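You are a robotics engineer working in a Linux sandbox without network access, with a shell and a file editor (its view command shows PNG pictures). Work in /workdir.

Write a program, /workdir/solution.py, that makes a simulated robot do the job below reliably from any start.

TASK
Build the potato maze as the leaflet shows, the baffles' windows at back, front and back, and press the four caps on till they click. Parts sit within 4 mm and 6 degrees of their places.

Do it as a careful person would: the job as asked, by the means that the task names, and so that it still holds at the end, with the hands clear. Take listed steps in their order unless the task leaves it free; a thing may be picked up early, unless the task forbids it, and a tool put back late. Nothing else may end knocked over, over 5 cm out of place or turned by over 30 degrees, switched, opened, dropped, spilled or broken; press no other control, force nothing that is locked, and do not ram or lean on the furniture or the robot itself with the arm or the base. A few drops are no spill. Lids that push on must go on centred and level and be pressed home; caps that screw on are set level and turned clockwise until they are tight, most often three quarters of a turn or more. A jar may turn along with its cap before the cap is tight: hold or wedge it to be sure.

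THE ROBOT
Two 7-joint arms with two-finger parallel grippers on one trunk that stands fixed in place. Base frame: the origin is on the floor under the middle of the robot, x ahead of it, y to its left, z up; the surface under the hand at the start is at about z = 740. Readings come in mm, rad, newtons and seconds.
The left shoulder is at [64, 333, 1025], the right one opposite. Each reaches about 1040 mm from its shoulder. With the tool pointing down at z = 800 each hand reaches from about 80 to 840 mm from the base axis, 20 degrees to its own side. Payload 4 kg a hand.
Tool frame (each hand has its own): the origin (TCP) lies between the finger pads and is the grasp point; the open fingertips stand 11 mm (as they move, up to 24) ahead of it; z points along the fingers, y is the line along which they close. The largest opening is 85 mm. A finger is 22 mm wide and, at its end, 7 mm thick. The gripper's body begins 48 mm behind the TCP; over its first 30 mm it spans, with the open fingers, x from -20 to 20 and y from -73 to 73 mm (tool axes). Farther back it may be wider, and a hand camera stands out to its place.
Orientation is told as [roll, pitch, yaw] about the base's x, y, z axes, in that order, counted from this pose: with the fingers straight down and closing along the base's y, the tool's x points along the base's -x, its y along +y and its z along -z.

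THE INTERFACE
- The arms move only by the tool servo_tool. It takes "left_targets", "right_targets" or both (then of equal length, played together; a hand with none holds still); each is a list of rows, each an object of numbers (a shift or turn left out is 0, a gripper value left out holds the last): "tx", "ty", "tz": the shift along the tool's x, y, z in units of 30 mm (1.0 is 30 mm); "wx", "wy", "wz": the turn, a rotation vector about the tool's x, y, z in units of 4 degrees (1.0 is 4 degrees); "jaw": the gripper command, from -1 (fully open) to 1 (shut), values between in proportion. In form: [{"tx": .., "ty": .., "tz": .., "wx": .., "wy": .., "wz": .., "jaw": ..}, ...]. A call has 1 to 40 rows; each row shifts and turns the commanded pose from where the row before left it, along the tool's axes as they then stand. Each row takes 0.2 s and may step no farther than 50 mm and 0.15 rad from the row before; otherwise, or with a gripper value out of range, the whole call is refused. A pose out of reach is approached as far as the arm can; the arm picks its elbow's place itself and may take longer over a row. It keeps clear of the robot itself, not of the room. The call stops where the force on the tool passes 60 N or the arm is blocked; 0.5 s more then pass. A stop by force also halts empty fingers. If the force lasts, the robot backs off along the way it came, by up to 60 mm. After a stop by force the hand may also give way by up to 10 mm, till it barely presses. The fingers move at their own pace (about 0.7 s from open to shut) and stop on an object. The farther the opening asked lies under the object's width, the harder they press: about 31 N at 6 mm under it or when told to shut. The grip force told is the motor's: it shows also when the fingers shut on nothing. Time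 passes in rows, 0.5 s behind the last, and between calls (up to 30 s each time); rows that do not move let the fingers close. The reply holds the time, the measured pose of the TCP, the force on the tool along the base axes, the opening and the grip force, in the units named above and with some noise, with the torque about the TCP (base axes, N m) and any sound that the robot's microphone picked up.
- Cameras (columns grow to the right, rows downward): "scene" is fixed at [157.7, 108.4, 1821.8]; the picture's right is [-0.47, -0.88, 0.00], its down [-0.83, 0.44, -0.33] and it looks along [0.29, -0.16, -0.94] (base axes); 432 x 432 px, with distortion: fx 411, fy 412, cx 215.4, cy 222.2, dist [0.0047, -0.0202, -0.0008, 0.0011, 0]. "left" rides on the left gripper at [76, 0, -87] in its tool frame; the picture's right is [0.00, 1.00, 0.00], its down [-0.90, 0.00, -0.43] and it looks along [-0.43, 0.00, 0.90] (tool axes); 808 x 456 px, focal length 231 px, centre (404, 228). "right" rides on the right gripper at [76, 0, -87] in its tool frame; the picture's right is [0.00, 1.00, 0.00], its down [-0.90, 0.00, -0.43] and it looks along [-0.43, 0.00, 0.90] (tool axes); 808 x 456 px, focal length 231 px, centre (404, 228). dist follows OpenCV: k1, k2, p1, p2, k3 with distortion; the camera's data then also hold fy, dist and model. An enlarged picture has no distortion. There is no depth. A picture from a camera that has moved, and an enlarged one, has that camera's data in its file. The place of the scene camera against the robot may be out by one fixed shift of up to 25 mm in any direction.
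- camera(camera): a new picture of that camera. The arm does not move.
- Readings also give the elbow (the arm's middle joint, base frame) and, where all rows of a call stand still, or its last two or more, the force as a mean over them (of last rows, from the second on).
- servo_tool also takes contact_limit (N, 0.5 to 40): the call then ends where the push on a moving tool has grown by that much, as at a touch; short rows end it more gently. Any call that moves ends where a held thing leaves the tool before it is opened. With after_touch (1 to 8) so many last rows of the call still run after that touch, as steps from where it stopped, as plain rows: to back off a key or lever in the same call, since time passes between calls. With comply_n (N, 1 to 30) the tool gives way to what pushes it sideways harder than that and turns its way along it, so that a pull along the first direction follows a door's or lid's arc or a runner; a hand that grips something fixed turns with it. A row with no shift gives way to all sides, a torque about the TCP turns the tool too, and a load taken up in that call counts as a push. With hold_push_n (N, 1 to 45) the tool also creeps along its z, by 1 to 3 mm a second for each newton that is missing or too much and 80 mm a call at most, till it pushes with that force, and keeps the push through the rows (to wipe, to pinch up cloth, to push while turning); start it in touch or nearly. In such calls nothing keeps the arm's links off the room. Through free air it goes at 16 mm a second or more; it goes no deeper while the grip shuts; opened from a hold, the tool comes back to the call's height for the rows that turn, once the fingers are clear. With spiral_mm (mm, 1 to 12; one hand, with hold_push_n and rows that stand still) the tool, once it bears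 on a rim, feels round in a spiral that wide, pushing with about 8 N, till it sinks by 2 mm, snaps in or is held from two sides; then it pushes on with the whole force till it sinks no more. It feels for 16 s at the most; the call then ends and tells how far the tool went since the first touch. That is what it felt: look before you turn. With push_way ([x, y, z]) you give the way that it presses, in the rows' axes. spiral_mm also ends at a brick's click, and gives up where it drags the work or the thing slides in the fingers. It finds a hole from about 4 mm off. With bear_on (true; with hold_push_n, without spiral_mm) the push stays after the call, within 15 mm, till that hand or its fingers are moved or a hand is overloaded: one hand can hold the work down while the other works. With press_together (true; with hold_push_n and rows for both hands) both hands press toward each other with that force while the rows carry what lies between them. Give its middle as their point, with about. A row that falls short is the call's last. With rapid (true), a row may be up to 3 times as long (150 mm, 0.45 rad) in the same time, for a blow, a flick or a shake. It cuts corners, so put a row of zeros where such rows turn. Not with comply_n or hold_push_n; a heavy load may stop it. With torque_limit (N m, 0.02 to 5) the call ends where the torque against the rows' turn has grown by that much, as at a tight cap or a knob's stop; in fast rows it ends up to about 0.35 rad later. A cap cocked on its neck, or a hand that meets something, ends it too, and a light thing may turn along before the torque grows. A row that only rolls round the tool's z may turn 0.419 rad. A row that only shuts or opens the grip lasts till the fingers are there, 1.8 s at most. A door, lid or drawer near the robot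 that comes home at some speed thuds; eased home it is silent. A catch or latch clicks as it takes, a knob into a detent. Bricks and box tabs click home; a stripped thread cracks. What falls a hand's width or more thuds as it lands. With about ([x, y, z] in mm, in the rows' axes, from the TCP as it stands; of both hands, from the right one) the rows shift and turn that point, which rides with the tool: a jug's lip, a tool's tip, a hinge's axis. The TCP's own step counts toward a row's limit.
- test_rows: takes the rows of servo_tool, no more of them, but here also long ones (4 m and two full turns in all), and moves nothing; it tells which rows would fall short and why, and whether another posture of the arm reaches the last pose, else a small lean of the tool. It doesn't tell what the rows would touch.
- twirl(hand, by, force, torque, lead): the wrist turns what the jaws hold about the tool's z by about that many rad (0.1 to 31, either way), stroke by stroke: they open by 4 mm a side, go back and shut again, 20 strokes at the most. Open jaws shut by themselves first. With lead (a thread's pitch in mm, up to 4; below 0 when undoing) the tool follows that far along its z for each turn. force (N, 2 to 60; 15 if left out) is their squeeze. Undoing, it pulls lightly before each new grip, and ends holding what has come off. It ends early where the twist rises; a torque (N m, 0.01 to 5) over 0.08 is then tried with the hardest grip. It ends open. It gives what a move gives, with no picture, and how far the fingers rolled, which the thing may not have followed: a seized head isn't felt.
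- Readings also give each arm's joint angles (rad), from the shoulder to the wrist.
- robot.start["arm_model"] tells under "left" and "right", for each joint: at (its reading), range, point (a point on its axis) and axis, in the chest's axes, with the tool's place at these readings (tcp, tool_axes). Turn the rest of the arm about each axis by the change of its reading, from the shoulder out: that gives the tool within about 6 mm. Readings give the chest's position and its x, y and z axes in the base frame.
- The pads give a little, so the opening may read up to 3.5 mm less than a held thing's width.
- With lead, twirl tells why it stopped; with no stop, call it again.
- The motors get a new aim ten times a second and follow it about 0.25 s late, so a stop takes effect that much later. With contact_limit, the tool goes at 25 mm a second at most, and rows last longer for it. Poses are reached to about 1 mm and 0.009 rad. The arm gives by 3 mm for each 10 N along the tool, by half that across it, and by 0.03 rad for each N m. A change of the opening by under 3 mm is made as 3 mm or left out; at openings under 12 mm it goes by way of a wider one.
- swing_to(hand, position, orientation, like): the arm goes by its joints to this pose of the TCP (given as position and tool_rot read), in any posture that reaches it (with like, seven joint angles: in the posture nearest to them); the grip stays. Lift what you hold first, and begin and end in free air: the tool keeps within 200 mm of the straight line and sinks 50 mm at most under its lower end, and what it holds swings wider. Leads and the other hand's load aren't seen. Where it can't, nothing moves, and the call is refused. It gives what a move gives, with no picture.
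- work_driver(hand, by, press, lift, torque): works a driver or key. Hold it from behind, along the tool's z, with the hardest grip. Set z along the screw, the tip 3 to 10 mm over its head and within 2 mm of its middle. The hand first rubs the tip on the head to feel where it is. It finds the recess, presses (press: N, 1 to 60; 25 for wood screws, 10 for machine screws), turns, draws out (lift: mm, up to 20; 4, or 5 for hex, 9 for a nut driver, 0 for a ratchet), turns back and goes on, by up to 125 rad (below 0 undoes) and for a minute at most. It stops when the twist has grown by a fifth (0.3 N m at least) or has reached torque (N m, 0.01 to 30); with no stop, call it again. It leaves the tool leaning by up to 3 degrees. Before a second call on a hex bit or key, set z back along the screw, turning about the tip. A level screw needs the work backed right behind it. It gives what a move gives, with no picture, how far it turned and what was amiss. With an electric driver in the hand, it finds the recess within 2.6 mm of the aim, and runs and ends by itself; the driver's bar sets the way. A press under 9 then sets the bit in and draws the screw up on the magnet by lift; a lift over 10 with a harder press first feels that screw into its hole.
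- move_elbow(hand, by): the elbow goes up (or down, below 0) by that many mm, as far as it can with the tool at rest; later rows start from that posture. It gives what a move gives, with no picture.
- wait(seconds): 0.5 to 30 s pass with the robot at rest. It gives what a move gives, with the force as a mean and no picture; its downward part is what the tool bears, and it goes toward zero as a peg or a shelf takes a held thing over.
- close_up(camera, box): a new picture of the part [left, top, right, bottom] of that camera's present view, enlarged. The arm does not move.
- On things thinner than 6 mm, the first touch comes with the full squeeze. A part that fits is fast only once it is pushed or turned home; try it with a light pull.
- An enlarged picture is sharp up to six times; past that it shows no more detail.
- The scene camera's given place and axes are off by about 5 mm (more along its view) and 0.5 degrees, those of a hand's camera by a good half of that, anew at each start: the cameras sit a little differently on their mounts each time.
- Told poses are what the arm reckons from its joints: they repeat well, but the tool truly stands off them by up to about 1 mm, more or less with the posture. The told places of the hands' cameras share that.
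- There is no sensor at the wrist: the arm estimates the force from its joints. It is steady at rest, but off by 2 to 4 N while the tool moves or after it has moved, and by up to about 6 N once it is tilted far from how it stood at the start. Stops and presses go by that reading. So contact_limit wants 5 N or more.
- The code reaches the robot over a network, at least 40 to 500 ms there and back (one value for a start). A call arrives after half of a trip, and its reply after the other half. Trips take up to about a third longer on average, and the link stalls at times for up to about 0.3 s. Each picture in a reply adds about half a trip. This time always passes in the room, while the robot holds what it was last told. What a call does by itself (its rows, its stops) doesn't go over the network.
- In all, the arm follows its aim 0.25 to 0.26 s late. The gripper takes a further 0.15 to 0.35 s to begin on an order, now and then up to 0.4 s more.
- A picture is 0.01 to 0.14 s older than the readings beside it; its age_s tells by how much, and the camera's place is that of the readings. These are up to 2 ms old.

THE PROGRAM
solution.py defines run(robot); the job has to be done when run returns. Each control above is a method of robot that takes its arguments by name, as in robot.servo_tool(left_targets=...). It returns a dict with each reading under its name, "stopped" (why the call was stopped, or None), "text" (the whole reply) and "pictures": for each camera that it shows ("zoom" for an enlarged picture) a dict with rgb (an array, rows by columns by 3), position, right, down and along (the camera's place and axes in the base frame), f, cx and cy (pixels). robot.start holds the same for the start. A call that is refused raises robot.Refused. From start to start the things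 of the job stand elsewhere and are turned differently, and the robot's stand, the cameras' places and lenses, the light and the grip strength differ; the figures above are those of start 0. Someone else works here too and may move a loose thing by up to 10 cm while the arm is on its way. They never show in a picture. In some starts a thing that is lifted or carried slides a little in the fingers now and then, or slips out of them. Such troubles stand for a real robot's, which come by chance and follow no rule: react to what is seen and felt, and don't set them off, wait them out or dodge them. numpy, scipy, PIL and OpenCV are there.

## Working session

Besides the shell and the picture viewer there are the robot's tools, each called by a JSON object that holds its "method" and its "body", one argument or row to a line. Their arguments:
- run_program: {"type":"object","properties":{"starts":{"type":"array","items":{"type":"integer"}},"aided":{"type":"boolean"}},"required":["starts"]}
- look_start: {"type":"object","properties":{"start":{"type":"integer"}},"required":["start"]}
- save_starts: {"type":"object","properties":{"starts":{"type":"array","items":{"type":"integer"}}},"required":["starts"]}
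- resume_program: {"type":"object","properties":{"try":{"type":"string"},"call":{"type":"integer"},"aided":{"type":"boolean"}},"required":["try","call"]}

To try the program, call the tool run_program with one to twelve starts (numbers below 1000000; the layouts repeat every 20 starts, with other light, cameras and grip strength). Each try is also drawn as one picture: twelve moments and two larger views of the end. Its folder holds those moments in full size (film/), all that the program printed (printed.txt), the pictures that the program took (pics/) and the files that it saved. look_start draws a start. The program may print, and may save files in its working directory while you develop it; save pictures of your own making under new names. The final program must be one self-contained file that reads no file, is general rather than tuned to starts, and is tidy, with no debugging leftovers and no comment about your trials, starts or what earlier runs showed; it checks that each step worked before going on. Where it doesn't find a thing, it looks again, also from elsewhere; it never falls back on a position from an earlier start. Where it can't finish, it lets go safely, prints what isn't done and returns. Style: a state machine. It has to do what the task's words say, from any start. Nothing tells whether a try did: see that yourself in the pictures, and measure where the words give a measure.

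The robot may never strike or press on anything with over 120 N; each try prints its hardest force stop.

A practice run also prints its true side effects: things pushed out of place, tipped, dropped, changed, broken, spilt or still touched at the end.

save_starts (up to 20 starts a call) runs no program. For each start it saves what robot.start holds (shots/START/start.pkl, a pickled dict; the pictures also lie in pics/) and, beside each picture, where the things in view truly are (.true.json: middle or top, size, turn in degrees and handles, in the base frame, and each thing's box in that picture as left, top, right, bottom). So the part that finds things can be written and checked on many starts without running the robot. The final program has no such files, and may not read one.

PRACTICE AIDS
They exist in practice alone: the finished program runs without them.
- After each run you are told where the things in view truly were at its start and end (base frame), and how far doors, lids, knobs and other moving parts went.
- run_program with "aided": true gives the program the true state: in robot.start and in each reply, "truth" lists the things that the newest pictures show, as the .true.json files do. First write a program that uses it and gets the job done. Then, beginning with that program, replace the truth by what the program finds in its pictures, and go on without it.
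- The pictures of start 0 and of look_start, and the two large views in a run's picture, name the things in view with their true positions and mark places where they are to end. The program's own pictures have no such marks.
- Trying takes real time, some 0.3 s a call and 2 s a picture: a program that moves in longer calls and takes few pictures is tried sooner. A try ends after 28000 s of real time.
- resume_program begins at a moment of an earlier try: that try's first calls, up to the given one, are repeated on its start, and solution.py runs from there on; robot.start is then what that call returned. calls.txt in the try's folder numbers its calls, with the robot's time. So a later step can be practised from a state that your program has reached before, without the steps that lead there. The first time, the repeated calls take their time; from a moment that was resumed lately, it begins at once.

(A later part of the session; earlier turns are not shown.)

```bash
cd /workdir && cat src/a_head.py src/b_geom.py src/e_hand.py
```

```text
"""Builds the potato maze with two arms, guided by the hand cameras."""
import cv2
import numpy as np
from scipy.optimize import least_squares
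from scipy.spatial.transform import Rotation

# The robot (mm, rad).
SHOULDERS = {"left": np.array([62.0, 332.0, 1025.0]), "right": np.array([62.0, -332.0, 1025.0])}
UPPER_ARM, FOREARM, WRIST_TO_TCP = 421.0, 314.0, 309.5
POINTING_DOWN = np.diag([1.0, -1.0, -1.0])
CAMERA_PLACE = np.array([76.0, 0.0, -87.0])
CAMERA_AXES = np.array([[0.0, 1.0, 0.0], [-0.9035, 0.0, -0.4287], [-0.4287, 0.0, 0.9035]]).T
CAMERA_SIZE, CAMERA_FOCAL = np.array([808.0, 456.0]), 231.0
WIDEST_TWIST = np.radians(150)
UP = np.array([0.0, 0.0, 1.0])
QUARTER_TURNS = Rotation.create_group("O").as_matrix().round()
TABLE = 740.0
FREE_AIR = TABLE + 162.0  # well above all of the kit

# The kit (mm). The maze's frame lies in the middle of the base's top: the pot is at -x, the back at +y.
BASE_HEIGHT = 24.0
CORNERS = [(-105.0, 50.0), (105.0, 50.0), (105.0, -50.0), (-105.0, -50.0)]
SLOTS, RECESS_X = (-18.0, 23.0, 64.0), -60.6
SOCKET_DEPTH, SLOT_DEPTH, RECESS_DEPTH = 17.0, 14.0, 6.0
POST_HEIGHT, PIN_HEIGHT, WALL_HEIGHT, BAFFLE_HEIGHT, POT_HEIGHT, SOIL_HEIGHT = 108.0, 16.0, 89.0, 102.0, 37.0, 26.0
LID_THICKNESS, CAP_HEIGHT, TRAY_FLOOR = 4.0, 17.0, 4.0
RACK_HEIGHT, RACK_SLOT_DEPTH, RACK_PITCH = 22.0, 15.0, 40.0
STAND_HEIGHT, STAND_HOLE_DEPTH, STAND_PITCH = 25.0, 16.0, 54.0

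# Colours, as the logarithms of red / green and of green / blue.
WOOD, CREAM, BROWN, CLAY = (0.27, 0.19), (0.14, 0.13), (0.33, 0.33), (0.55, 0.13)
RED, GREEN, YELLOW, GREY, SPROUT = (0.98, 0.0), (-0.4, 0.29), (0.28, 0.7), (0.08, -0.05), (-0.03, 0.21)


# ---------------------------------------------------------------- geometry

def spin(vector):
    return Rotation.from_rotvec(vector).as_matrix()


def rotation_vector(matrix):
    return Rotation.from_matrix(matrix).as_rotvec()


def turn(angle):
    return spin([0.0, 0.0, angle])


def wrap(angle, period=2 * np.pi):
    return (angle + period / 2) % period - period / 2


def heading(vector):
    return float(np.arctan2(vector[1], vector[0]))


def flat_distance(a, b):
    return float(np.hypot(a[0] - b[0], a[1] - b[1]))


class Frame:
    """A rigid pose: a place and three axes, which may be given as a yaw."""

    def __init__(self, place, axes=0.0):
        self.place = np.array(place, float)
        self.axes = turn(axes) if np.isscalar(axes) else np.array(axes, float)

    @property
    def yaw(self):
        return heading(self.axes[:, 0])

    @property
    def lean(self):
        return float(np.arccos(min(1.0, abs(self.axes[2, 2]))))

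    def __matmul__(self, other):
        return Frame(self.at(other.place), self.axes @ other.axes)

    def inverse(self):
        return Frame(-self.axes.T @ self.place, self.axes.T)

    def at(self, points):
        return np.asarray(points, float) @ self.axes.T + self.place

    def local(self, points):
        return (np.asarray(points, float) - self.place) @ self.axes

    def shifted(self, shift):
        return Frame(self.place + shift, self.axes)

    def raised(self, height):
        return self.shifted(height * UP)

    def moved(self, x=0.0, y=0.0, z=0.0, yaw=0.0):
        return self @ Frame([x, y, z], yaw)

    def nudged(self, change):
        """Shifted along and turned about its own axes by the six numbers."""
        return self @ Frame(change[:3], spin(change[3:]))

    def upright(self):
        return Frame(self.place, self.yaw)


def tool_pose(place, yaw, lean=0.0):
    """Fingers down, the camera on the side of the yaw. A lean swings the fingertips to that side."""
    return Frame(place, turn(yaw) @ spin([0.0, -lean, 0.0]) @ POINTING_DOWN)


# ---------------------------------------------------------------- the hands

class Setback(Exception):
    """Something did not work as it should."""


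class Link:
    """The robot, with its newest readings and the clicks that it has heard."""

    def __init__(self, robot):
        self.robot, self.readings, self.clicks = robot, dict(robot.start), 0

    def call(self, tool, **arguments):
        try:
            reply = getattr(self.robot, tool)(**arguments)
        except self.robot.Refused as refusal:
            raise Setback(f"the robot refused a call: {refusal}") from refusal
        self.readings.update(reply)
        heard = " ".join(line for line in reply["text"].splitlines() if "heard" in line)
        self.clicks += "snap" in heard or "click" in heard
        return reply


class Hand:
    """One arm with its gripper and its camera."""

    def __init__(self, link, side):
        self.link, self.side = link, side
        self.shoulder, self.outward = SHOULDERS[side], 1 if side == "left" else -1
        self.mount = np.zeros(6)
        self.forget_aim()

    def reading(self, name):
        return np.array(self.link.readings[f"{self.side}_{name}"], float)

    @property
    def pose(self):
        axes = Rotation.from_euler("xyz", self.reading("tool_rot")).as_matrix()
        return Frame(self.reading("position"), axes @ np.diag([-1.0, 1.0, -1.0]))

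    @property
    def width(self):
        return float(self.reading("gripper_width"))

    @property
    def force(self):
        return float(np.linalg.norm(self.reading("contact_force")))

    def arm(self, pose):
        """From the shoulder to the wrist."""
        return pose.at([0.0, 0.0, -WRIST_TO_TCP]) - self.shoulder

    def spare_reach(self, pose):
        return UPPER_ARM + FOREARM - np.linalg.norm(self.arm(pose))

    def spare_bend(self, pose):
        """How far the wrist is from where the upper arm stands upright and the shoulder may spin round."""
        return np.linalg.norm(self.arm(pose) - UPPER_ARM * UP) - FOREARM

    def twist(self, pose):
        """The wrist's turn at a pose: 0 with the camera away from the shoulder. It cannot pass half a turn."""
        return wrap(pose.yaw - heading(self.arm(pose)))

    def within_reach(self, pose):
        """The pose, drawn towards the shoulder or away from it as far as the arm needs."""
        arm = self.arm(pose)
        distance = np.hypot(arm[0], arm[1])
        nearest = np.sqrt(max(280.0 ** 2, (FOREARM + 65) ** 2 - (UPPER_ARM - arm[2]) ** 2))
        wanted = np.clip(distance, nearest, np.sqrt((UPPER_ARM + FOREARM - 30) ** 2 - arm[2] ** 2))
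        return pose.shifted(arm * [1, 1, 0] * (wanted / distance - 1))

    def straighten(self):
        """Brings the elbow back up if it has sagged to one side, and unwinds a shoulder that has spun round."""
        elbow = self.reading("elbow") - self.shoulder
        if abs((elbow @ turn(heading(self.arm(self.pose))))[1]) > 135:
            self.link.call("move_elbow", hand=self.side, by=200)
            self.forget_aim()
        if abs(self.reading("joint angles")[2]) > 1.2:
            self.move([self.within_reach(self.aim.shifted(self.arm(self.aim) * [-0.9, -0.9, 0]))], 200.0)
            like = self.reading("joint angles") * [0, 0, 0, 1, 0, 1, 1] + [-self.outward * heading(self.arm(self.pose)), 0.2, 0, 0, 0, 0, 0]
            self.link.call("swing_to", hand=self.side, position=self.reading("position").tolist(),
                           orientation=self.reading("tool_rot").tolist(), like=like.tolist())
            self.forget_aim()

    def path(self, stops, speed):
        """Poses 0.2 s apart that lead through the stops, easing in and out of each leg."""
        poses, start = [], self.aim
        joint = -self.outward * self.reading("joint angles")[6]
        yaw = heading(self.arm(start)) + joint + wrap(self.twist(start) - joint)
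        for stop, pace in zip(stops, np.broadcast_to(speed, len(stops))):
            end_yaw = heading(self.arm(stop)) + self.twist(stop)
            lean = rotation_vector((turn(end_yaw - yaw) @ start.axes).T @ stop.axes)
            length = max(np.linalg.norm(stop.place - start.place) / (0.2 * pace),
                         np.hypot(end_yaw - yaw, 1.5 * np.linalg.norm(lean)) / 0.13)
            weights = np.ones(max(1, int(np.ceil(length))))
            if length > 2 and pace > 30:
                weights = np.r_[0.4, 0.7, weights[2:], 0.7, 0.4]
            for share in np.cumsum(weights) / weights.sum():
                axes = turn(share * (end_yaw - yaw)) @ start.axes @ spin(share * lean)
                poses.append(Frame(start.place + share * (stop.place - start.place), axes))
            start, yaw = stop, end_yaw
        return poses

    def forget_aim(self):
        self.aim, self.doubt = self.pose, np.diag([4.0] * 3 + [1e-4] * 3)

    def review_aim(self, shift):
        """Rows add up on the robot's commanded pose, which is not told: a Kalman filter keeps track of it."""
        lever = np.eye(6)
        lever[:3, 3:] = np.cross(shift, np.eye(3))
        doubt = lever @ self.doubt @ lever.T + np.diag([0.005] * 3 + [1e-8] * 3)
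        error = np.r_[self.pose.place - self.aim.place, rotation_vector(self.pose.axes @ self.aim.axes.T)]
        spread = doubt + np.diag([0.16] * 3 + [6e-6, 6e-6, 1.2e-5])
        if error @ np.linalg.solve(spread, error) > 50:
            self.forget_aim()
            return
        gain = doubt @ np.linalg.inv(spread)
        change = gain @ error
        self.aim = Frame(self.aim.place + change[:3], spin(change[3:]) @ self.aim.axes)
        self.doubt = doubt - gain @ doubt

    def servo(self, rows, **options):
        return self.link.call("servo_tool", **{f"{self.side}_targets": rows}, **options)["stopped"]

    def move(self, stops, speed, opening=None, **options):
        """Moves through the stops. Returns why the arm stopped early, or None."""
        poses, origin = self.path(stops, speed), self.aim
        for first in range(0, len(poses), 40):
            rows = []
            for pose in poses[first:first + 40]:
                step = self.aim.inverse() @ pose
                values = np.r_[step.place / 30.0, rotation_vector(step.axes) / np.radians(4)]
                rows.append(dict(zip(("tx", "ty", "tz", "wx", "wy", "wz"), values.tolist())))
                self.aim = pose
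            if opening is not None:
                rows[0]["jaw"] = 1 - opening / 42.5
            stopped = self.servo(rows, **options)
            if stopped:
                self.stop_on(poses, "row's line" in stopped)
                return stopped
        if self.force < 8:
            self.review_aim(self.aim.place - origin.place)
        return None

    def stop_on(self, poses, on_line):
        """After a touch the commanded pose lies on its way down, as low as the tool got."""
        if on_line and flat_distance(self.pose.place, poses[-1].place) < 4:
            self.aim = poses[-1].raised(self.pose.place[2] - poses[-1].place[2])
            self.doubt = self.doubt + np.diag([0.1, 0.1, 4.0, 0, 0, 0])
        else:
            self.forget_aim()

    def miss(self, goal):
        gap = self.pose.inverse() @ goal
        return np.linalg.norm(gap.place) + 150 * np.linalg.norm(rotation_vector(gap.axes))

    def go(self, *stops, speed=200.0, **options):
        """Moves through the stops and makes sure that the hand has got there."""
        stopped = self.move(stops, speed, **options)
        for _ in range(2):
            if not stopped and self.miss(stops[-1]) > 4 and self.force < 8:
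                stopped = self.move(stops[-1:], 80.0, **options)
        if stopped or self.miss(stops[-1]) > 10:
            raise Setback(f"the {self.side} hand did not get where it should: {stopped or 'it fell short'}")

    def travel(self, goal, height, opening=None):
        """Goes up to the height, across to above the goal and, minding any touch, down to it."""
        if self.aim.place[2] < height - 1:
            self.go(self.aim.raised(height - self.aim.place[2]))
        self.straighten()
        self.go(goal.raised(max(0.0, height - goal.place[2])), opening=opening)
        if goal.place[2] < height - 1:
            self.go(goal, contact_limit=9)

    def jaws(self, opening):
        self.servo([{"jaw": 1 - opening / 42.5}])

    def look(self, points=None, margin=6.0):
        """A picture, enlarged as far as it still shows the points."""
        if points is not None:
            seen = (self.pose @ Frame(CAMERA_PLACE, CAMERA_AXES)).nudged(self.mount).local(points)
            pixels = np.clip(CAMERA_SIZE / 2 + CAMERA_FOCAL * seen[:, :2] / np.maximum(seen[:, 2:], 1.0), 0, CAMERA_SIZE)
            low, high = pixels.min(0) - margin, pixels.max(0) + margin
            share = max(1 / 6, ((high - low) / CAMERA_SIZE).max())
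            if share < 0.9:
                half = share * CAMERA_SIZE / 2
                middle = np.clip((low + high) / 2, half, CAMERA_SIZE - half)
                frame = np.round(np.r_[middle - half, middle + half]).astype(int).tolist()
                return Picture(self.link.call("close_up", camera=self.side, box=frame)["pictures"]["zoom"], self)
        return Picture(self.link.call("camera", camera=self.side)["pictures"][self.side], self)
```

```bash
cd /workdir && cat src/d_vision.py src/f_bench.py
```

```text
# ---------------------------------------------------------------- pictures

class Picture:
    """A hand camera's picture, with the fingers that stand in it."""

    def __init__(self, data, hand):
        self.hand = hand
        self.focal, self.centre = data["f"], np.array([data["cx"], data["cy"]])
        axes = np.array([data["right"], data["down"], data["along"]]).T
        self.told = Frame(data["position"], Rotation.from_matrix(axes).as_matrix())
        self.light = cv2.GaussianBlur(np.asarray(data["rgb"], np.float32), (0, 0), 0.9) + 12.0
        self.gripper = Thing("gripper", gripper_shape(hand.width), hand.pose)

    @property
    def camera(self):
        return self.told.nudged(self.hand.mount)

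    def project(self, points):
        seen = self.camera.local(points)
        return self.centre + self.focal * seen[..., :2] / np.maximum(seen[..., 2:], 1.0)

    def shows(self, pixels, margin=3.0):
        return np.all((pixels > margin) & (pixels < np.array(self.light.shape[1::-1]) - margin), axis=-1)

    def sample(self, pixels):
        spots = (pixels - 0.5).astype(np.float32)
        return cv2.remap(self.light, spots[..., 0], spots[..., 1], cv2.INTER_LINEAR, borderMode=cv2.BORDER_REPLICATE)

    def visible(self, points, others):
        seen = self.shows(self.project(points))
        for other in [self.gripper, *others]:
            seen &= ~other.hides(points, self.camera.place)
        return seen

    def colours(self, points):
        return np.log(self.sample(self.project(points)[None])[0])

    def edge_peaks(self, pixels, normals, spans, count=5):
        """The strongest edges within each point's span (px): their offsets and their clearness (0 to 1)."""
        span = np.ceil(spans.max())
        steps = np.arange(-span - 1, span + 1.01, 0.5)
        rays = pixels[:, None] + steps[None, :, None] * normals[:, None]
        along = normals[:, None, ::-1] * [1, -1]
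        profile = np.mean([self.sample(rays + k * along) for k in range(-2, 3)], 0)
        slope = np.linalg.norm(profile[:, 2:] - profile[:, :-2], axis=2)
        contrast = np.linalg.norm(np.log(profile[:, 3:-1] / profile[:, 1:-3]), axis=2) / np.sqrt(3)
        before, middle, after = slope[:, :-2], slope[:, 1:-1], slope[:, 2:]
        strength = contrast * ((middle >= before) & (middle > after) & (abs(steps[2:-2]) <= spans[:, None]))
        offsets = steps[2:-2] + 0.25 * (before - after) / np.minimum(before - 2 * middle + after, -1e-6)
        best = np.argsort(-strength, 1)[:, :count]
        offsets, strength = np.take_along_axis(offsets, best, 1), np.take_along_axis(strength, best, 1)
        floor = np.maximum(0.025, 0.15 * strength[:, :1])
        return np.clip(offsets, -span, span), strength ** 3 / (strength ** 3 + floor ** 3)

    def edge_distances(self):
        """For eight directions across an edge, how far (px) each pixel lies from such an edge."""
        view = cv2.GaussianBlur(np.sqrt(self.light), (0, 0), 0.7)
        field = ((np.gradient(view, axis=1) + 1j * np.gradient(view, axis=0)) ** 2).sum(2)
        field = cv2.GaussianBlur(field.real, (0, 0), 1.2) + 1j * cv2.GaussianBlur(field.imag, (0, 0), 1.2)
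        slope = 100 * np.sqrt(field / np.quantile(abs(field), 0.35))
        edges = cv2.Canny(np.int16(slope.real), np.int16(slope.imag), 200, 330, L2gradient=True) > 0
        gaps = [~edges | (abs(wrap(np.angle(field) - k * np.pi / 4)) > 0.6) for k in range(8)]
        return np.array([cv2.distanceTransform(np.uint8(gap), cv2.DIST_L2, 3) for gap in gaps])

    def uncovered(self, things):
        """The pixels that show neither the gripper nor any of the things."""
        free = np.ones(self.light.shape[:2], np.uint8)
        for thing in (self.gripper, *things):
            for low, high in thing.shape.boxes:
                pixels = self.project(thing.pose.at(lattice(low - 3, high + 3)))
                cv2.fillConvexPoly(free, cv2.convexHull(np.int32(np.clip(pixels, -1e4, 1e4))), 0)
        return np.pad(free[1:-1, 1:-1], 1)

    def plan_view(self, centre, z, half, step):
        """On a level square around the centre: the edges' directions (doubled angles, as complex numbers),
        the same counted from the direction that upright edges take there, and the colours."""
        line = np.arange(-2 * half, 2 * half + 1) * step / 2
        points = np.stack(np.meshgrid(centre[0] + line, centre[1] + line, [z], indexing="ij"), -1)[:, :, 0]
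        pixels = self.project(points)
        view = cv2.GaussianBlur(np.log(self.sample(pixels)), (0, 0), 0.7)
        slope = np.gradient(view, axis=0) + 1j * np.gradient(view, axis=1)
        field = (slope ** 2).mean(2) / ((abs(slope) ** 2).mean(2) + 0.03 ** 2) * self.shows(pixels)
        field = (cv2.GaussianBlur(field.real, (0, 0), 1.3) + 1j * cv2.GaussianBlur(field.imag, (0, 0), 1.3))[::2, ::2]
        outward = (points[::2, ::2] - self.camera.place) @ [1, -1j, 0]
        upright = field * outward ** 2 / (abs(outward) ** 2 + 30 ** 2)
        return field.astype(np.complex64), upright.real, np.where(self.shows(pixels)[..., None], view, 0)[::2, ::2]


def colour_match(colours, colour):
    return np.exp(-((-np.diff(colours) - colour) ** 2).sum(-1) / (2 * 0.17 ** 2))


def best_change(offsets, clearness, slopes, blur, reach, start):
    """The change, in standard deviations, that lays the most outline points on edges. Many starts
    climb while the edges are sharpened from the reach down to their own blur; the best one remains.
    Points count for more where few others tell the same, as at the ends of a long thing."""
    changes = start[None]
    if reach.max() > 1.5:
        changes = np.vstack([changes, np.random.default_rng(0).normal(size=(255, len(start)))])
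    leverage = (slopes * np.linalg.solve(slopes.T @ slopes + np.eye(len(start)), slopes.T).T).sum(1)
    trust = min(0.1, 15.0 / len(slopes)) * np.clip(leverage / leverage.mean(), 0.5, 8.0)
    for width in [*np.geomspace(reach / 4, 0.2, 6), 0, 0]:
        sigma = np.hypot(blur, width)
        misses = offsets - ((changes - start) @ slopes.T)[..., None]
        likeness = clearness * np.exp(-0.5 * (misses / sigma[:, None]) ** 2)
        score = likeness.max(2) @ trust - 0.1 * (changes ** 2).sum(1)
        keep = np.argsort(-score)[:max(1, len(changes) // 2)]
        changes, likeness, misses = changes[keep], likeness[keep] * (trust / sigma ** 2)[:, None], misses[keep]
        curvature = (likeness.sum(2)[:, None] * slopes.T) @ slopes + np.eye(len(start))
        pull = (likeness * misses).sum(2) @ slopes - changes
        changes = changes + np.linalg.solve(curvature, pull[..., None])[..., 0]
    return changes[0]


def fit(thing, pictures, spread, others=(), pivot=None):
    """Moves the thing until its outline lies on the pictures' edges, and returns the share that does.
    The spread tells how far it may shift along and turn about the pivot's axes; six more numbers
    let the camera's mount change too."""
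    pivot, hand = pivot or thing.pose, pictures[0].hand
    held, mount = pivot.inverse() @ thing.pose, hand.mount
    scale = np.diag(np.r_[spread, np.zeros(12 - len(spread))])[np.flatnonzero(spread)]
    change = np.zeros(len(scale))
    members = [other for other in others if other.holder is thing and other.shape in (POST, LID)]

    def apply(values):
        thing.pose, hand.mount = pivot.nudged((values @ scale)[:6]) @ held, mount + (values @ scale)[6:]

    def measure(picture, leeway):
        edges = thing.outline(picture.camera.place, [picture.gripper, *others], members)
        edges = edges[picture.shows(picture.project(thing.pose.at(edges[:, :3])))]
        if not len(edges):
            return None
        points = thing.pose.at(edges[:, :3])
        pixels, size = picture.project(points), picture.camera.local(points)[:, 2:] / picture.focal
        normals = (picture.project(thing.pose.at(edges[:, :3] + 0.1 * edges[:, 3:])) - pixels)[:, ::-1] * [-1, 1]
        normals /= np.linalg.norm(normals, axis=1, keepdims=True) + 1e-9
        slopes = []
        for step in 0.01 * np.eye(len(change)):
            apply(change + step)
            slopes.append(((picture.project(thing.pose.at(edges[:, :3])) - pixels) * normals).sum(1) / 0.01)
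        apply(change)
        slopes = np.transpose(slopes) * size
        reach = 0.7 + 2 * thing.shape.roughness + leeway * np.linalg.norm(slopes, axis=1)
        offsets, clearness = picture.edge_peaks(pixels, normals, np.clip(reach / size[:, 0], 3, 120))
        return offsets * size, clearness, slopes, np.hypot(thing.shape.roughness, 0.5 * size[:, 0]), reach

    for leeway in (2.5, 0.0, 0.0):
        found = [rows for rows in (measure(picture, leeway) for picture in pictures) if rows]
        if sum(len(rows[0]) for rows in found) < 12:
            apply(0 * change)
            return 0.0
        offsets, clearness, slopes, blur, reach = map(np.concatenate, zip(*found))
        step = best_change(offsets, clearness, slopes, blur, reach, change) - change
        change += step
        apply(change)
    misses = offsets - (slopes @ step)[:, None]
    return float((clearness * (abs(misses) < 0.25 + 1.5 * blur[:, None])).max(1).mean())


def search(things, picture, centre, radius, yaws, count=3):
    """The poses within the radius where the first thing, with the others that it bears, best matches the picture."""
    lead, step = things[0], 3.0 if radius > 100 and len(yaws) > 1 else 2.0
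    edges, spots = lead.outline(lead.pose.at(1e5 * UP), things, things[1:]), []
    for thing in things:
        frame = lead.pose.inverse() @ thing.pose
        spots += [(frame.at(spot), thing.shape.colour) for spot in thing.shape.spots]
    edges = edges[(abs(edges[:, 5]) < 0.5) | ((edges[:, 2] > 10) & (np.round(edges[:, 2] / 4) % 6 == 0))]
    edges = edges[::1 + len(edges) // 160]
    cells = int(radius / step)
    margin = int(np.hypot(edges[:, 0], edges[:, 1]).max() / step) + 2
    views, matches, best = {}, {}, []

    def window(image, point):
        x, y = margin + np.round(point[:2] / step).astype(int)
        return image[x:x + 2 * cells + 1, y:y + 2 * cells + 1]

    def view(point):
        z = 4 * round(point[2] / 4)
        if z not in views:
            views[z] = picture.plan_view(centre, lead.pose.place[2] + z, cells + margin, step)
        return views[z]

    def match(point, colour):
        key = (round(point[2] / 4), *colour)
        if key not in matches:
            matches[key] = colour_match(view(point)[2], colour)
        return matches[key]

    def agreement(row):
        if abs(row[5]) > 0.5:
            return -window(view(row)[1], row)
        return -(window(view(row)[0], row) * complex(row[3], -row[4]) ** 2).real

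    for yaw in yaws:
        turned = (edges.reshape(-1, 3) @ turn(yaw).T).reshape(-1, 6)
        score = sum(map(agreement, turned)) / len(edges)
        if spots:
            score *= 0.2 + sum(window(match(spot, colour), turn(yaw) @ spot) for spot, colour in spots) / len(spots)
        for _ in range(count):
            x, y = np.unravel_index(np.argmax(score), score.shape)
            place = [centre[0] + (x - cells) * step, centre[1] + (y - cells) * step, lead.pose.place[2]]
            best.append((float(score[x, y]), Frame(place, yaw)))
            score[max(0, x - 5):x + 6, max(0, y - 5):y + 6] = -1
    poses = []
    for score, pose in sorted(best, key=lambda item: -item[0]):
        if len(poses) < count and not any(flat_distance(pose.place, other.place) < 12
                                          and abs(wrap(pose.yaw - other.yaw)) < 0.2 for _, other in poses):
            poses.append((score, pose))
    return poses


def hunt(shape, pictures, centre, radius, things, count=6):
    """The poses within the radius, in any attitude, where the shape best matches the pictures.
    Random ones climb towards the edges, which are sharpened while the poorer poses drop out."""
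    random, half = np.random.default_rng(0), shape.high - shape.middle
    size, around = np.linalg.norm(half), np.arange(16) * np.pi / 8
    edges = shape.edges[random.permutation(len(shape.edges))[:48]] - np.r_[shape.middle, 0, 0, 0]
    bodies = [body[::6] - shape.middle for body in shape.bodies]
    lookalikes = [thing for thing in things if thing.shape in MARKED and thing.shape.colour == shape.colour]
    maps = [(picture, picture.edge_distances(), picture.uncovered(lookalikes),
             [colour_match(np.log(picture.light), colour) for _, colour in shape.patches]) for picture in pictures]

    def likeness(places, axes, blur):
        sums, sameness = np.zeros((1 + len(shape.patches), 2, len(places))), 0.0
        for picture, distances, free, matches in maps:
            def project(points):
                return picture.project(points @ axes.transpose(0, 2, 1) + places[:, None])

            def cells(pixels):
                return tuple(np.clip(pixels[..., 1 - k], 0, free.shape[k] - 1).astype(int) for k in (0, 1))

            pixels = project(edges[:, :3])
            across = np.angle((project(edges[:, :3] + edges[:, 3:]) - pixels) @ [1j, -1])
            for body in map(project, bodies):
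                outermost = np.argmax(body @ [np.cos(around), np.sin(around)], axis=1)
                pixels = np.hstack([pixels, np.take_along_axis(body, outermost[..., None], 1)])
                across = np.hstack([across, np.tile(around, (len(places), 1))])
            rim = cells(pixels)
            gaps = distances[(np.round(across * 8 / np.pi).astype(int) % 8, *rim)] * picture.camera.local(places)[:, 2:]
            sums[0] += np.mean([free[rim] / (1 + (gaps / picture.focal / blur) ** 2), free[rim]], axis=2)
            sameness += abs(np.exp(2j * across).mean(1)) / len(maps)
            for k, (points, _) in enumerate(shape.patches):
                inside = cells(project(points - shape.middle))
                sums[k + 1] += np.mean([free[inside] * matches[k][inside], free[inside]], axis=2)
        shares = sums[:, 0] / (sums[:, 1] + 0.4)
        return shares[0] * np.prod(0.15 + shares[1:], axis=0) * (1 - 0.5 * sameness ** 4)

    def lowest(axes):
        return (np.vstack([edges[:, :3], *bodies]) @ axes[:, 2].T).min(0)

    def scatter(number):
        tilts = random.normal(size=(number, 3)) * random.choice([0.0, 0.2, 0.5], (number, 1), p=[0.4, 0.45, 0.15])
        yaws = np.outer(random.uniform(0, 2 * np.pi, number), UP)
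        axes = spin(yaws) @ spin(tilts) @ random.choice(QUARTER_TURNS, number)
        levels = TABLE + random.choice([0, 0, 0, 5, 23, 23, 45, 110], number) - lowest(axes)
        return np.c_[centre[:2] + random.uniform(-radius, radius, (number, 2)), levels], axes

    def settle(places, axes, blur, keep):
        score = likeness(places, axes, blur)
        best = np.argsort(-score)[:keep]
        return places[best], axes[best], score[best]

    blur, batches = min(7.0, size / 4), 8 + radius ** 2 // 1500
    places, axes, _ = map(np.concatenate, zip(*(settle(*scatter(5000), blur, 80) for _ in range(batches))))
    for keep in (1200, 500, 200, 100):
        places, axes, score = settle(places, axes, blur, keep)
        for _ in range(30):
            steps = random.normal(size=(2, len(places), 3)) * random.uniform(0, blur, (len(places), 1))
            new_places, new_axes = places + steps[0], axes @ spin(steps[1] / np.maximum(size / 2.5, size - half))
            new_places[:, 2] = np.maximum(new_places[:, 2], TABLE - lowest(new_axes))
            new_score = likeness(new_places, new_axes, blur)
            better = new_score > score
            places[better], axes[better], score[better] = new_places[better], new_axes[better], new_score[better]
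        blur = max(1.5, 0.6 * blur)
    found = []
    for k in np.argsort(-score):
        stray = Thing("stray", shape, Frame(places[k] - axes[k] @ shape.middle, axes[k]))
        core = stray.pose.at(shape.patches[0][0])
        if (len(found) < count and all(other.distance(core).max() > size / 12 + 1 for other in found)
                and all((thing.distance(core) == 0).mean() < 0.25 for thing in things)):
            found.append(stray)
    return found


def fit_anyhow(stray, pictures, others, leeways):
    """Fits a thing that may lie in any attitude. Returns its merit: for its edges, for their number and for its colours."""
    half = stray.shape.high - stray.shape.middle
    size, before = np.linalg.norm(half), stray.middle
    for leeway in leeways:
        spread = leeway / np.r_[1, 1, 1, np.maximum(size / 2.5, size - half)]
        merit = fit(stray, pictures, spread, others, Frame(stray.middle, stray.pose.axes))
    for points, colour in stray.shape.patches:
        match = np.mean([colour_match(picture.colours(stray.pose.at(points)), colour) for picture in pictures])
        merit *= min(1.0, 0.5 + match)
    shown = np.mean([len(stray.outline(picture.camera.place, others)) for picture in pictures])
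    return (merit + 0.05 * np.log(shown / 100 + 0.01)) * (np.linalg.norm(stray.middle - before) < 25)


# ---------------------------------------------------------------- what is where

# How far a thing may be from where it is thought to be: mm along and rad about its own axes.
ROUGHLY = np.array([5.0, 5.0, 3.0, 0.005, 0.005, 0.025])
STANDING = np.array([1.5, 1.5, 0.3, 0.0, 0.0, 0.012])
IN_SLOT = np.array([0.7, 0.4, 0.3, 0.04, 0.002, 0.005])
IN_SOCKET = np.array([0.3, 0.3, 0.3, 0.012, 0.012, 0.012])
MOUNTING = np.array([3.0, 3.0, 5.0, 0.006, 0.006, 0.006])
SEARCHED = np.array([5.0, 3.0, 0.3, 0.0, 0.0, 0.025])
POOR_FIT, FAIR_FIT, GOOD_FIT = 0.3, 0.5, 0.75
LEAST_SCORE = {BASE: 0.22, RACK: 0.22, STAND: 0.15, LID: 0.3, POT: 0.33, POTATO: 0.48, CAP: 0.42}


class Bench:
    """The things on the table, and the hands that look at them."""

    def __init__(self, link):
        self.hands = [Hand(link, "left"), Hand(link, "right")]
        self.base, self.rack, self.stand = Thing("base", BASE), Thing("rack", RACK), Thing("post stand", STAND)
        self.pot, self.potato, self.lid = Thing("pot", POT), Thing("potato", POTATO), Thing("lid", LID)
        self.caps = [Thing(f"cap {k + 1}", CAP) for k in range(4)]
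        self.posts = [Thing(f"post {k + 1}", POST, Frame([(k - 1.5) * STAND_PITCH, 0, -STAND_HOLE_DEPTH]), self.stand)
                      for k in range(4)]
        names = ("window wall", "baffle 1", "baffle 2", "baffle 3", "short wall", "clear pane", "long wall")
        self.panels = [Thing(name, shape, Frame([0, (k - 3) * RACK_PITCH, -RACK_SLOT_DEPTH]), self.rack)
                       for k, (name, shape) in enumerate(zip(names, RACK_ORDER))]
        self.kit = [self.base, self.rack, self.stand, self.lid, self.pot, self.potato, *self.caps, *self.posts, *self.panels]
        self.tray, self.calibrated = Thing("tray", TRAY), set()

    @property
    def things(self):
        """Those whose places are known."""
        return [thing for thing in self.kit if (thing.holder.offset if thing.holder in self.kit else thing.offset)]

    def fit(self, thing, pictures, spread, pivot=None, starts=()):
        """Fits the thing from where it is and from any other starts; the best fit, the nearer the better, remains."""
        spread = spread * np.r_[np.ones(5), bool(thing.shape.symmetry), np.ones(len(spread) - 6)]
        before, tries = thing.pose, []
        for start in (before, *starts):
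            thing.pose = start
            support = fit(thing, pictures, spread, self.things, pivot)
            tries.append((support - 0.004 * np.linalg.norm(thing.pose.place - before.place), support, thing.pose))
        _, support, thing.pose = max(tries, key=lambda each: each[0])
        return support

    def confirm(self, thing, pictures, spread, least=FAIR_FIT, starts=()):
        """Refines the thing's pose if the pictures show it about there."""
        before = thing.offset
        if self.fit(thing, pictures, spread, starts=starts) >= least:
            return True
        thing.offset = before
        return False

    def recognise(self, thing, picture, centre, radius):
        """Looks for a thing that stands by itself: where it was, else anywhere within the radius."""
        before, shape = thing.offset, thing.shape
        level = TABLE + {BASE: BASE_HEIGHT, RACK: RACK_HEIGHT, STAND: STAND_HEIGHT}.get(shape, TRAY_FLOOR)
        sure = picture.hand in self.calibrated
        spread = STANDING if sure else ROUGHLY
        thing.offset = Frame([*centre[:2], level], before.yaw if before else 0.0)
        support = self.fit(thing, [picture], spread) if before and sure else 0.0
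        if support >= GOOD_FIT:
            return True
        best, best_pose = max(support, FAIR_FIT), thing.pose if support > FAIR_FIT else None
        yaws = np.radians(np.arange(0, 360 / shape.symmetry, 3)) if shape.symmetry else [0.0]
        group = [thing] + [other for other in self.kit if other.holder is thing]
        others = [other for other in self.things if other not in group and other.holder not in self.hands]
        for score, pose in search(group, picture, centre, radius, yaws, 6):
            if score > LEAST_SCORE[shape] and all(other.distance(pose.at([[0, 0, 1]]))[0] > 4 for other in others):
                thing.offset = pose
                support = self.fit(thing, [picture], np.maximum(spread, SEARCHED))
                if support + 0.5 * (score - 1.5 * LEAST_SCORE[shape]) > best:
                    best, best_pose = support + 0.5 * (score - 1.5 * LEAST_SCORE[shape]), thing.pose
        thing.offset = Frame([*best_pose.place[:2], level], best_pose.yaw) if best_pose else before
        return best_pose is not None

    def review(self, picture, things):
        """Looks in a wide picture for those of the things that may show well in it. Returns what it has found."""
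        found, eye = [], picture.camera.place
        for thing in things:
            if thing.offset is None:
                centre, radius = eye + picture.camera.axes[:, 2] * 100, 350
            elif thing.holder is None and flat_distance(thing.pose.place, eye) < 300:
                centre, radius = thing.pose.place, 130
                others = [other for other in self.things if thing not in (other, other.holder)]
                if picture.visible(thing.pose.at(thing.shape.spots), others).mean() < 0.3:
                    continue
            else:
                continue
            if self.recognise(thing, picture, centre, radius):
                found.append(thing)
        return found

    def take_turn(self, hand):
        """Gets the other hand out of this one's way."""
        for other in self.hands:
            if other is not hand:
                self.park(other)

    def park(self, hand):
        """Draws the hand back towards its shoulder, and no farther out than a little past the kit."""
        edge = max([0.0] + [(hand.outward * thing.corners[:, 1]).max() for thing in self.things if thing.holder is None])
        aside = np.clip(edge + 200 - abs(hand.shoulder[1]), 175, 230)
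        rest = tool_pose(hand.shoulder + [np.sqrt(355 ** 2 - aside ** 2), hand.outward * aside, -60], 0.0)
        if np.linalg.norm(hand.pose.place - rest.place) > 50:
            hand.travel(rest, self.safe_height(hand))

    def safe_height(self, hand):
        """Where the TCP must be for the fingers, and what they hold, to pass over everything."""
        held = [thing for thing in self.things if thing.holder is hand]
        return FREE_AIR + max([16.0] + [max(np.linalg.norm(thing.offset.place),
                                            hand.pose.place[2] - thing.corners[:, 2].min()) for thing in held])

    def nearer_hand(self, spot):
        return min(self.hands, key=lambda hand: flat_distance(hand.shoulder, spot))

    def find(self, thing, hand=None, near=None):
        """Looks for a thing from above, from one place after another."""
        near = thing if thing.offset else near
        if near:
            spots = [near.pose.place[:2] + shift for shift in ([-50, 0], [-130, 60], [30, -50], [-150, -50])]
        else:
            spots = [(480, y) for y in (60, -260, 380, -100, -400, 540)]
        for spot, twist in zip(spots, (1.4, -1.4) * 3):
            looker = hand or self.nearer_hand(spot)
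            yaw = heading(spot - looker.shoulder[:2]) + twist * looker.outward
            self.take_turn(looker)
            looker.travel(looker.within_reach(tool_pose([*spot, TABLE + 260], yaw).moved(x=-70)), self.safe_height(looker))
            picture = looker.look()
            if self.review(picture, [thing]):
                return picture
        raise Setback(f"the {thing.name} is nowhere to be seen")

    def calibrate(self, hand, thing):
        """Finds how the hand's camera sits on its mount, from four views of a flat thing."""
        self.take_turn(hand)
        bearing, pictures, sightings = heading(thing.pose.place - hand.shoulder), [], []
        side, level = np.sign(hand.twist(hand.pose)), thing.pose.place[2]
        for twist, height, back, aside in ((2.0, 200, 50, 40), (0.9, 260, 50, -70), (-0.3, 185, 60, 0), (-1.4, 220, 50, 70)):
            pose = tool_pose([*thing.pose.place[:2], TABLE + height], bearing + side * twist).moved(-back, aside)
            hand.travel(hand.within_reach(pose), self.safe_height(hand))
            picture = hand.look(thing.corners, margin=15)
            if self.recognise(thing, picture, thing.pose.place, 40) and self.confirm(
                    thing, [picture], ROUGHLY, starts=[thing.pose.raised(z) for z in (-14, -7, 7, 14)]):
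                pictures.append(picture)
                sightings.append(picture.camera.local(thing.pose.place))

        def misfit(values):
            places = [picture.told.nudged(values[2:] * MOUNTING).at(seen) for picture, seen in zip(pictures, sightings)]
            return np.r_[np.ravel(np.subtract(places, [*values[:2], level])), values[2:]]

        if len(pictures) > 2:
            values = least_squares(misfit, np.r_[thing.pose.place[:2], np.zeros(6)]).x
            thing.pose, hand.mount = Frame([*values[:2], level], thing.pose.yaw), values[2:] * MOUNTING
            self.fit(thing, pictures, np.r_[1.5, 1.5, 0.0, 0.0, 0.0, 0.01, MOUNTING / 1.5])
        if len(pictures) < 3 or self.fit(thing, pictures, np.r_[1.0, 1.0, 0.0, 0.0, 0.0, 0.005, MOUNTING / 3]) < GOOD_FIT:
            hand.mount, thing.offset = np.zeros(6), None
            raise Setback(f"the {hand.side} camera's views of the {thing.name} do not agree")
        self.calibrated.add(hand)

    def view(self, hand, pose, points):
        """Moves to the spot around the pose that shows the points best, and takes a picture of them."""
        def worth(tool):
            camera = tool @ Frame(CAMERA_PLACE, CAMERA_AXES)
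            seen = camera.local(points)
            shown = np.all(abs(seen[:, :2]) < 0.46 * CAMERA_SIZE / CAMERA_FOCAL * seen[:, 2:], axis=1)
            for thing in [Thing("gripper", gripper, Frame([0, 0, 0]), hand), *self.things]:
                posed = Thing(thing.name, thing.shape, tool @ thing.offset) if thing.holder is hand else thing
                shown &= ~posed.hides(points, camera.place)
            return np.mean(shown / np.linalg.norm(seen, axis=1)) * (1 - flat_distance(tool.place, pose.place) / 700)

        gripper = gripper_shape(hand.width)
        shifts = [turn(pose.yaw + k * np.pi / 4) @ [length, 0, 0]
                  for length in (0, 35, 70, 130) for k in range(8 if length else 1)]
        hand.travel(max((hand.within_reach(pose.shifted(shift)) for shift in shifts), key=worth), self.safe_height(hand))
        return hand.look(np.vstack([points + [x, y, 0] for x in (-25, 25) for y in (-25, 25)]))

    def circle(self, hand, centre, radius, height, twists):
        """Pictures of a ball from several sides above it."""
        self.take_turn(hand)
        bearing, pictures = heading(centre - hand.shoulder), []
        for twist in np.copysign(1, hand.twist(hand.pose)) * np.array(twists):
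            hand.travel(hand.within_reach(tool_pose([*centre[:2], height], bearing + twist)), self.safe_height(hand), 85)
            ring = circle(*centre[:2], radius, centre[2], 8)[:, :3]
            pictures.append(hand.look(np.vstack([ring, centre + min(radius, 80) * UP])))
        return pictures

    def pinpoint(self, shape, pictures, centre, likely):
        """How a part near the centre lies, with that pose's merit. The likely poses are preferred."""
        def tried(pose, leeways, bonus=0.0):
            stray = Thing("stray", shape, pose)
            return fit_anyhow(stray, pictures, self.things, leeways) + bonus, stray.pose

        def best(tries):
            return max(tries, key=lambda each: each[0], default=(0.0, Frame(centre)))

        _, pose = best(tried(stray.pose, (3, 3, 1)) for stray in hunt(shape, pictures, centre, 25, self.things))
        return best([tried(pose @ flip, (2, 0.7)) for flip in shape.flips()]
                    + [tried(pose, (2, 0.7), 0.1) for pose in likely if flat_distance(pose.place, centre) < 40])

    def clearance(self, skins, part, astray):
        """For each set of points, its distance from all but the part; for a stray part also from table and tray."""
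        near = [thing for thing in self.things if thing is not part and thing.distance(skins[0, :1])[0] < 200]
        room = np.min([np.full(len(skins), 99.0)] + [thing.distance(skins).min(1) for thing in near], axis=0)
        return np.min([room, self.tray.distance(skins).min(1), skins[..., 2].min(1) - TABLE], axis=0) if astray else room
```

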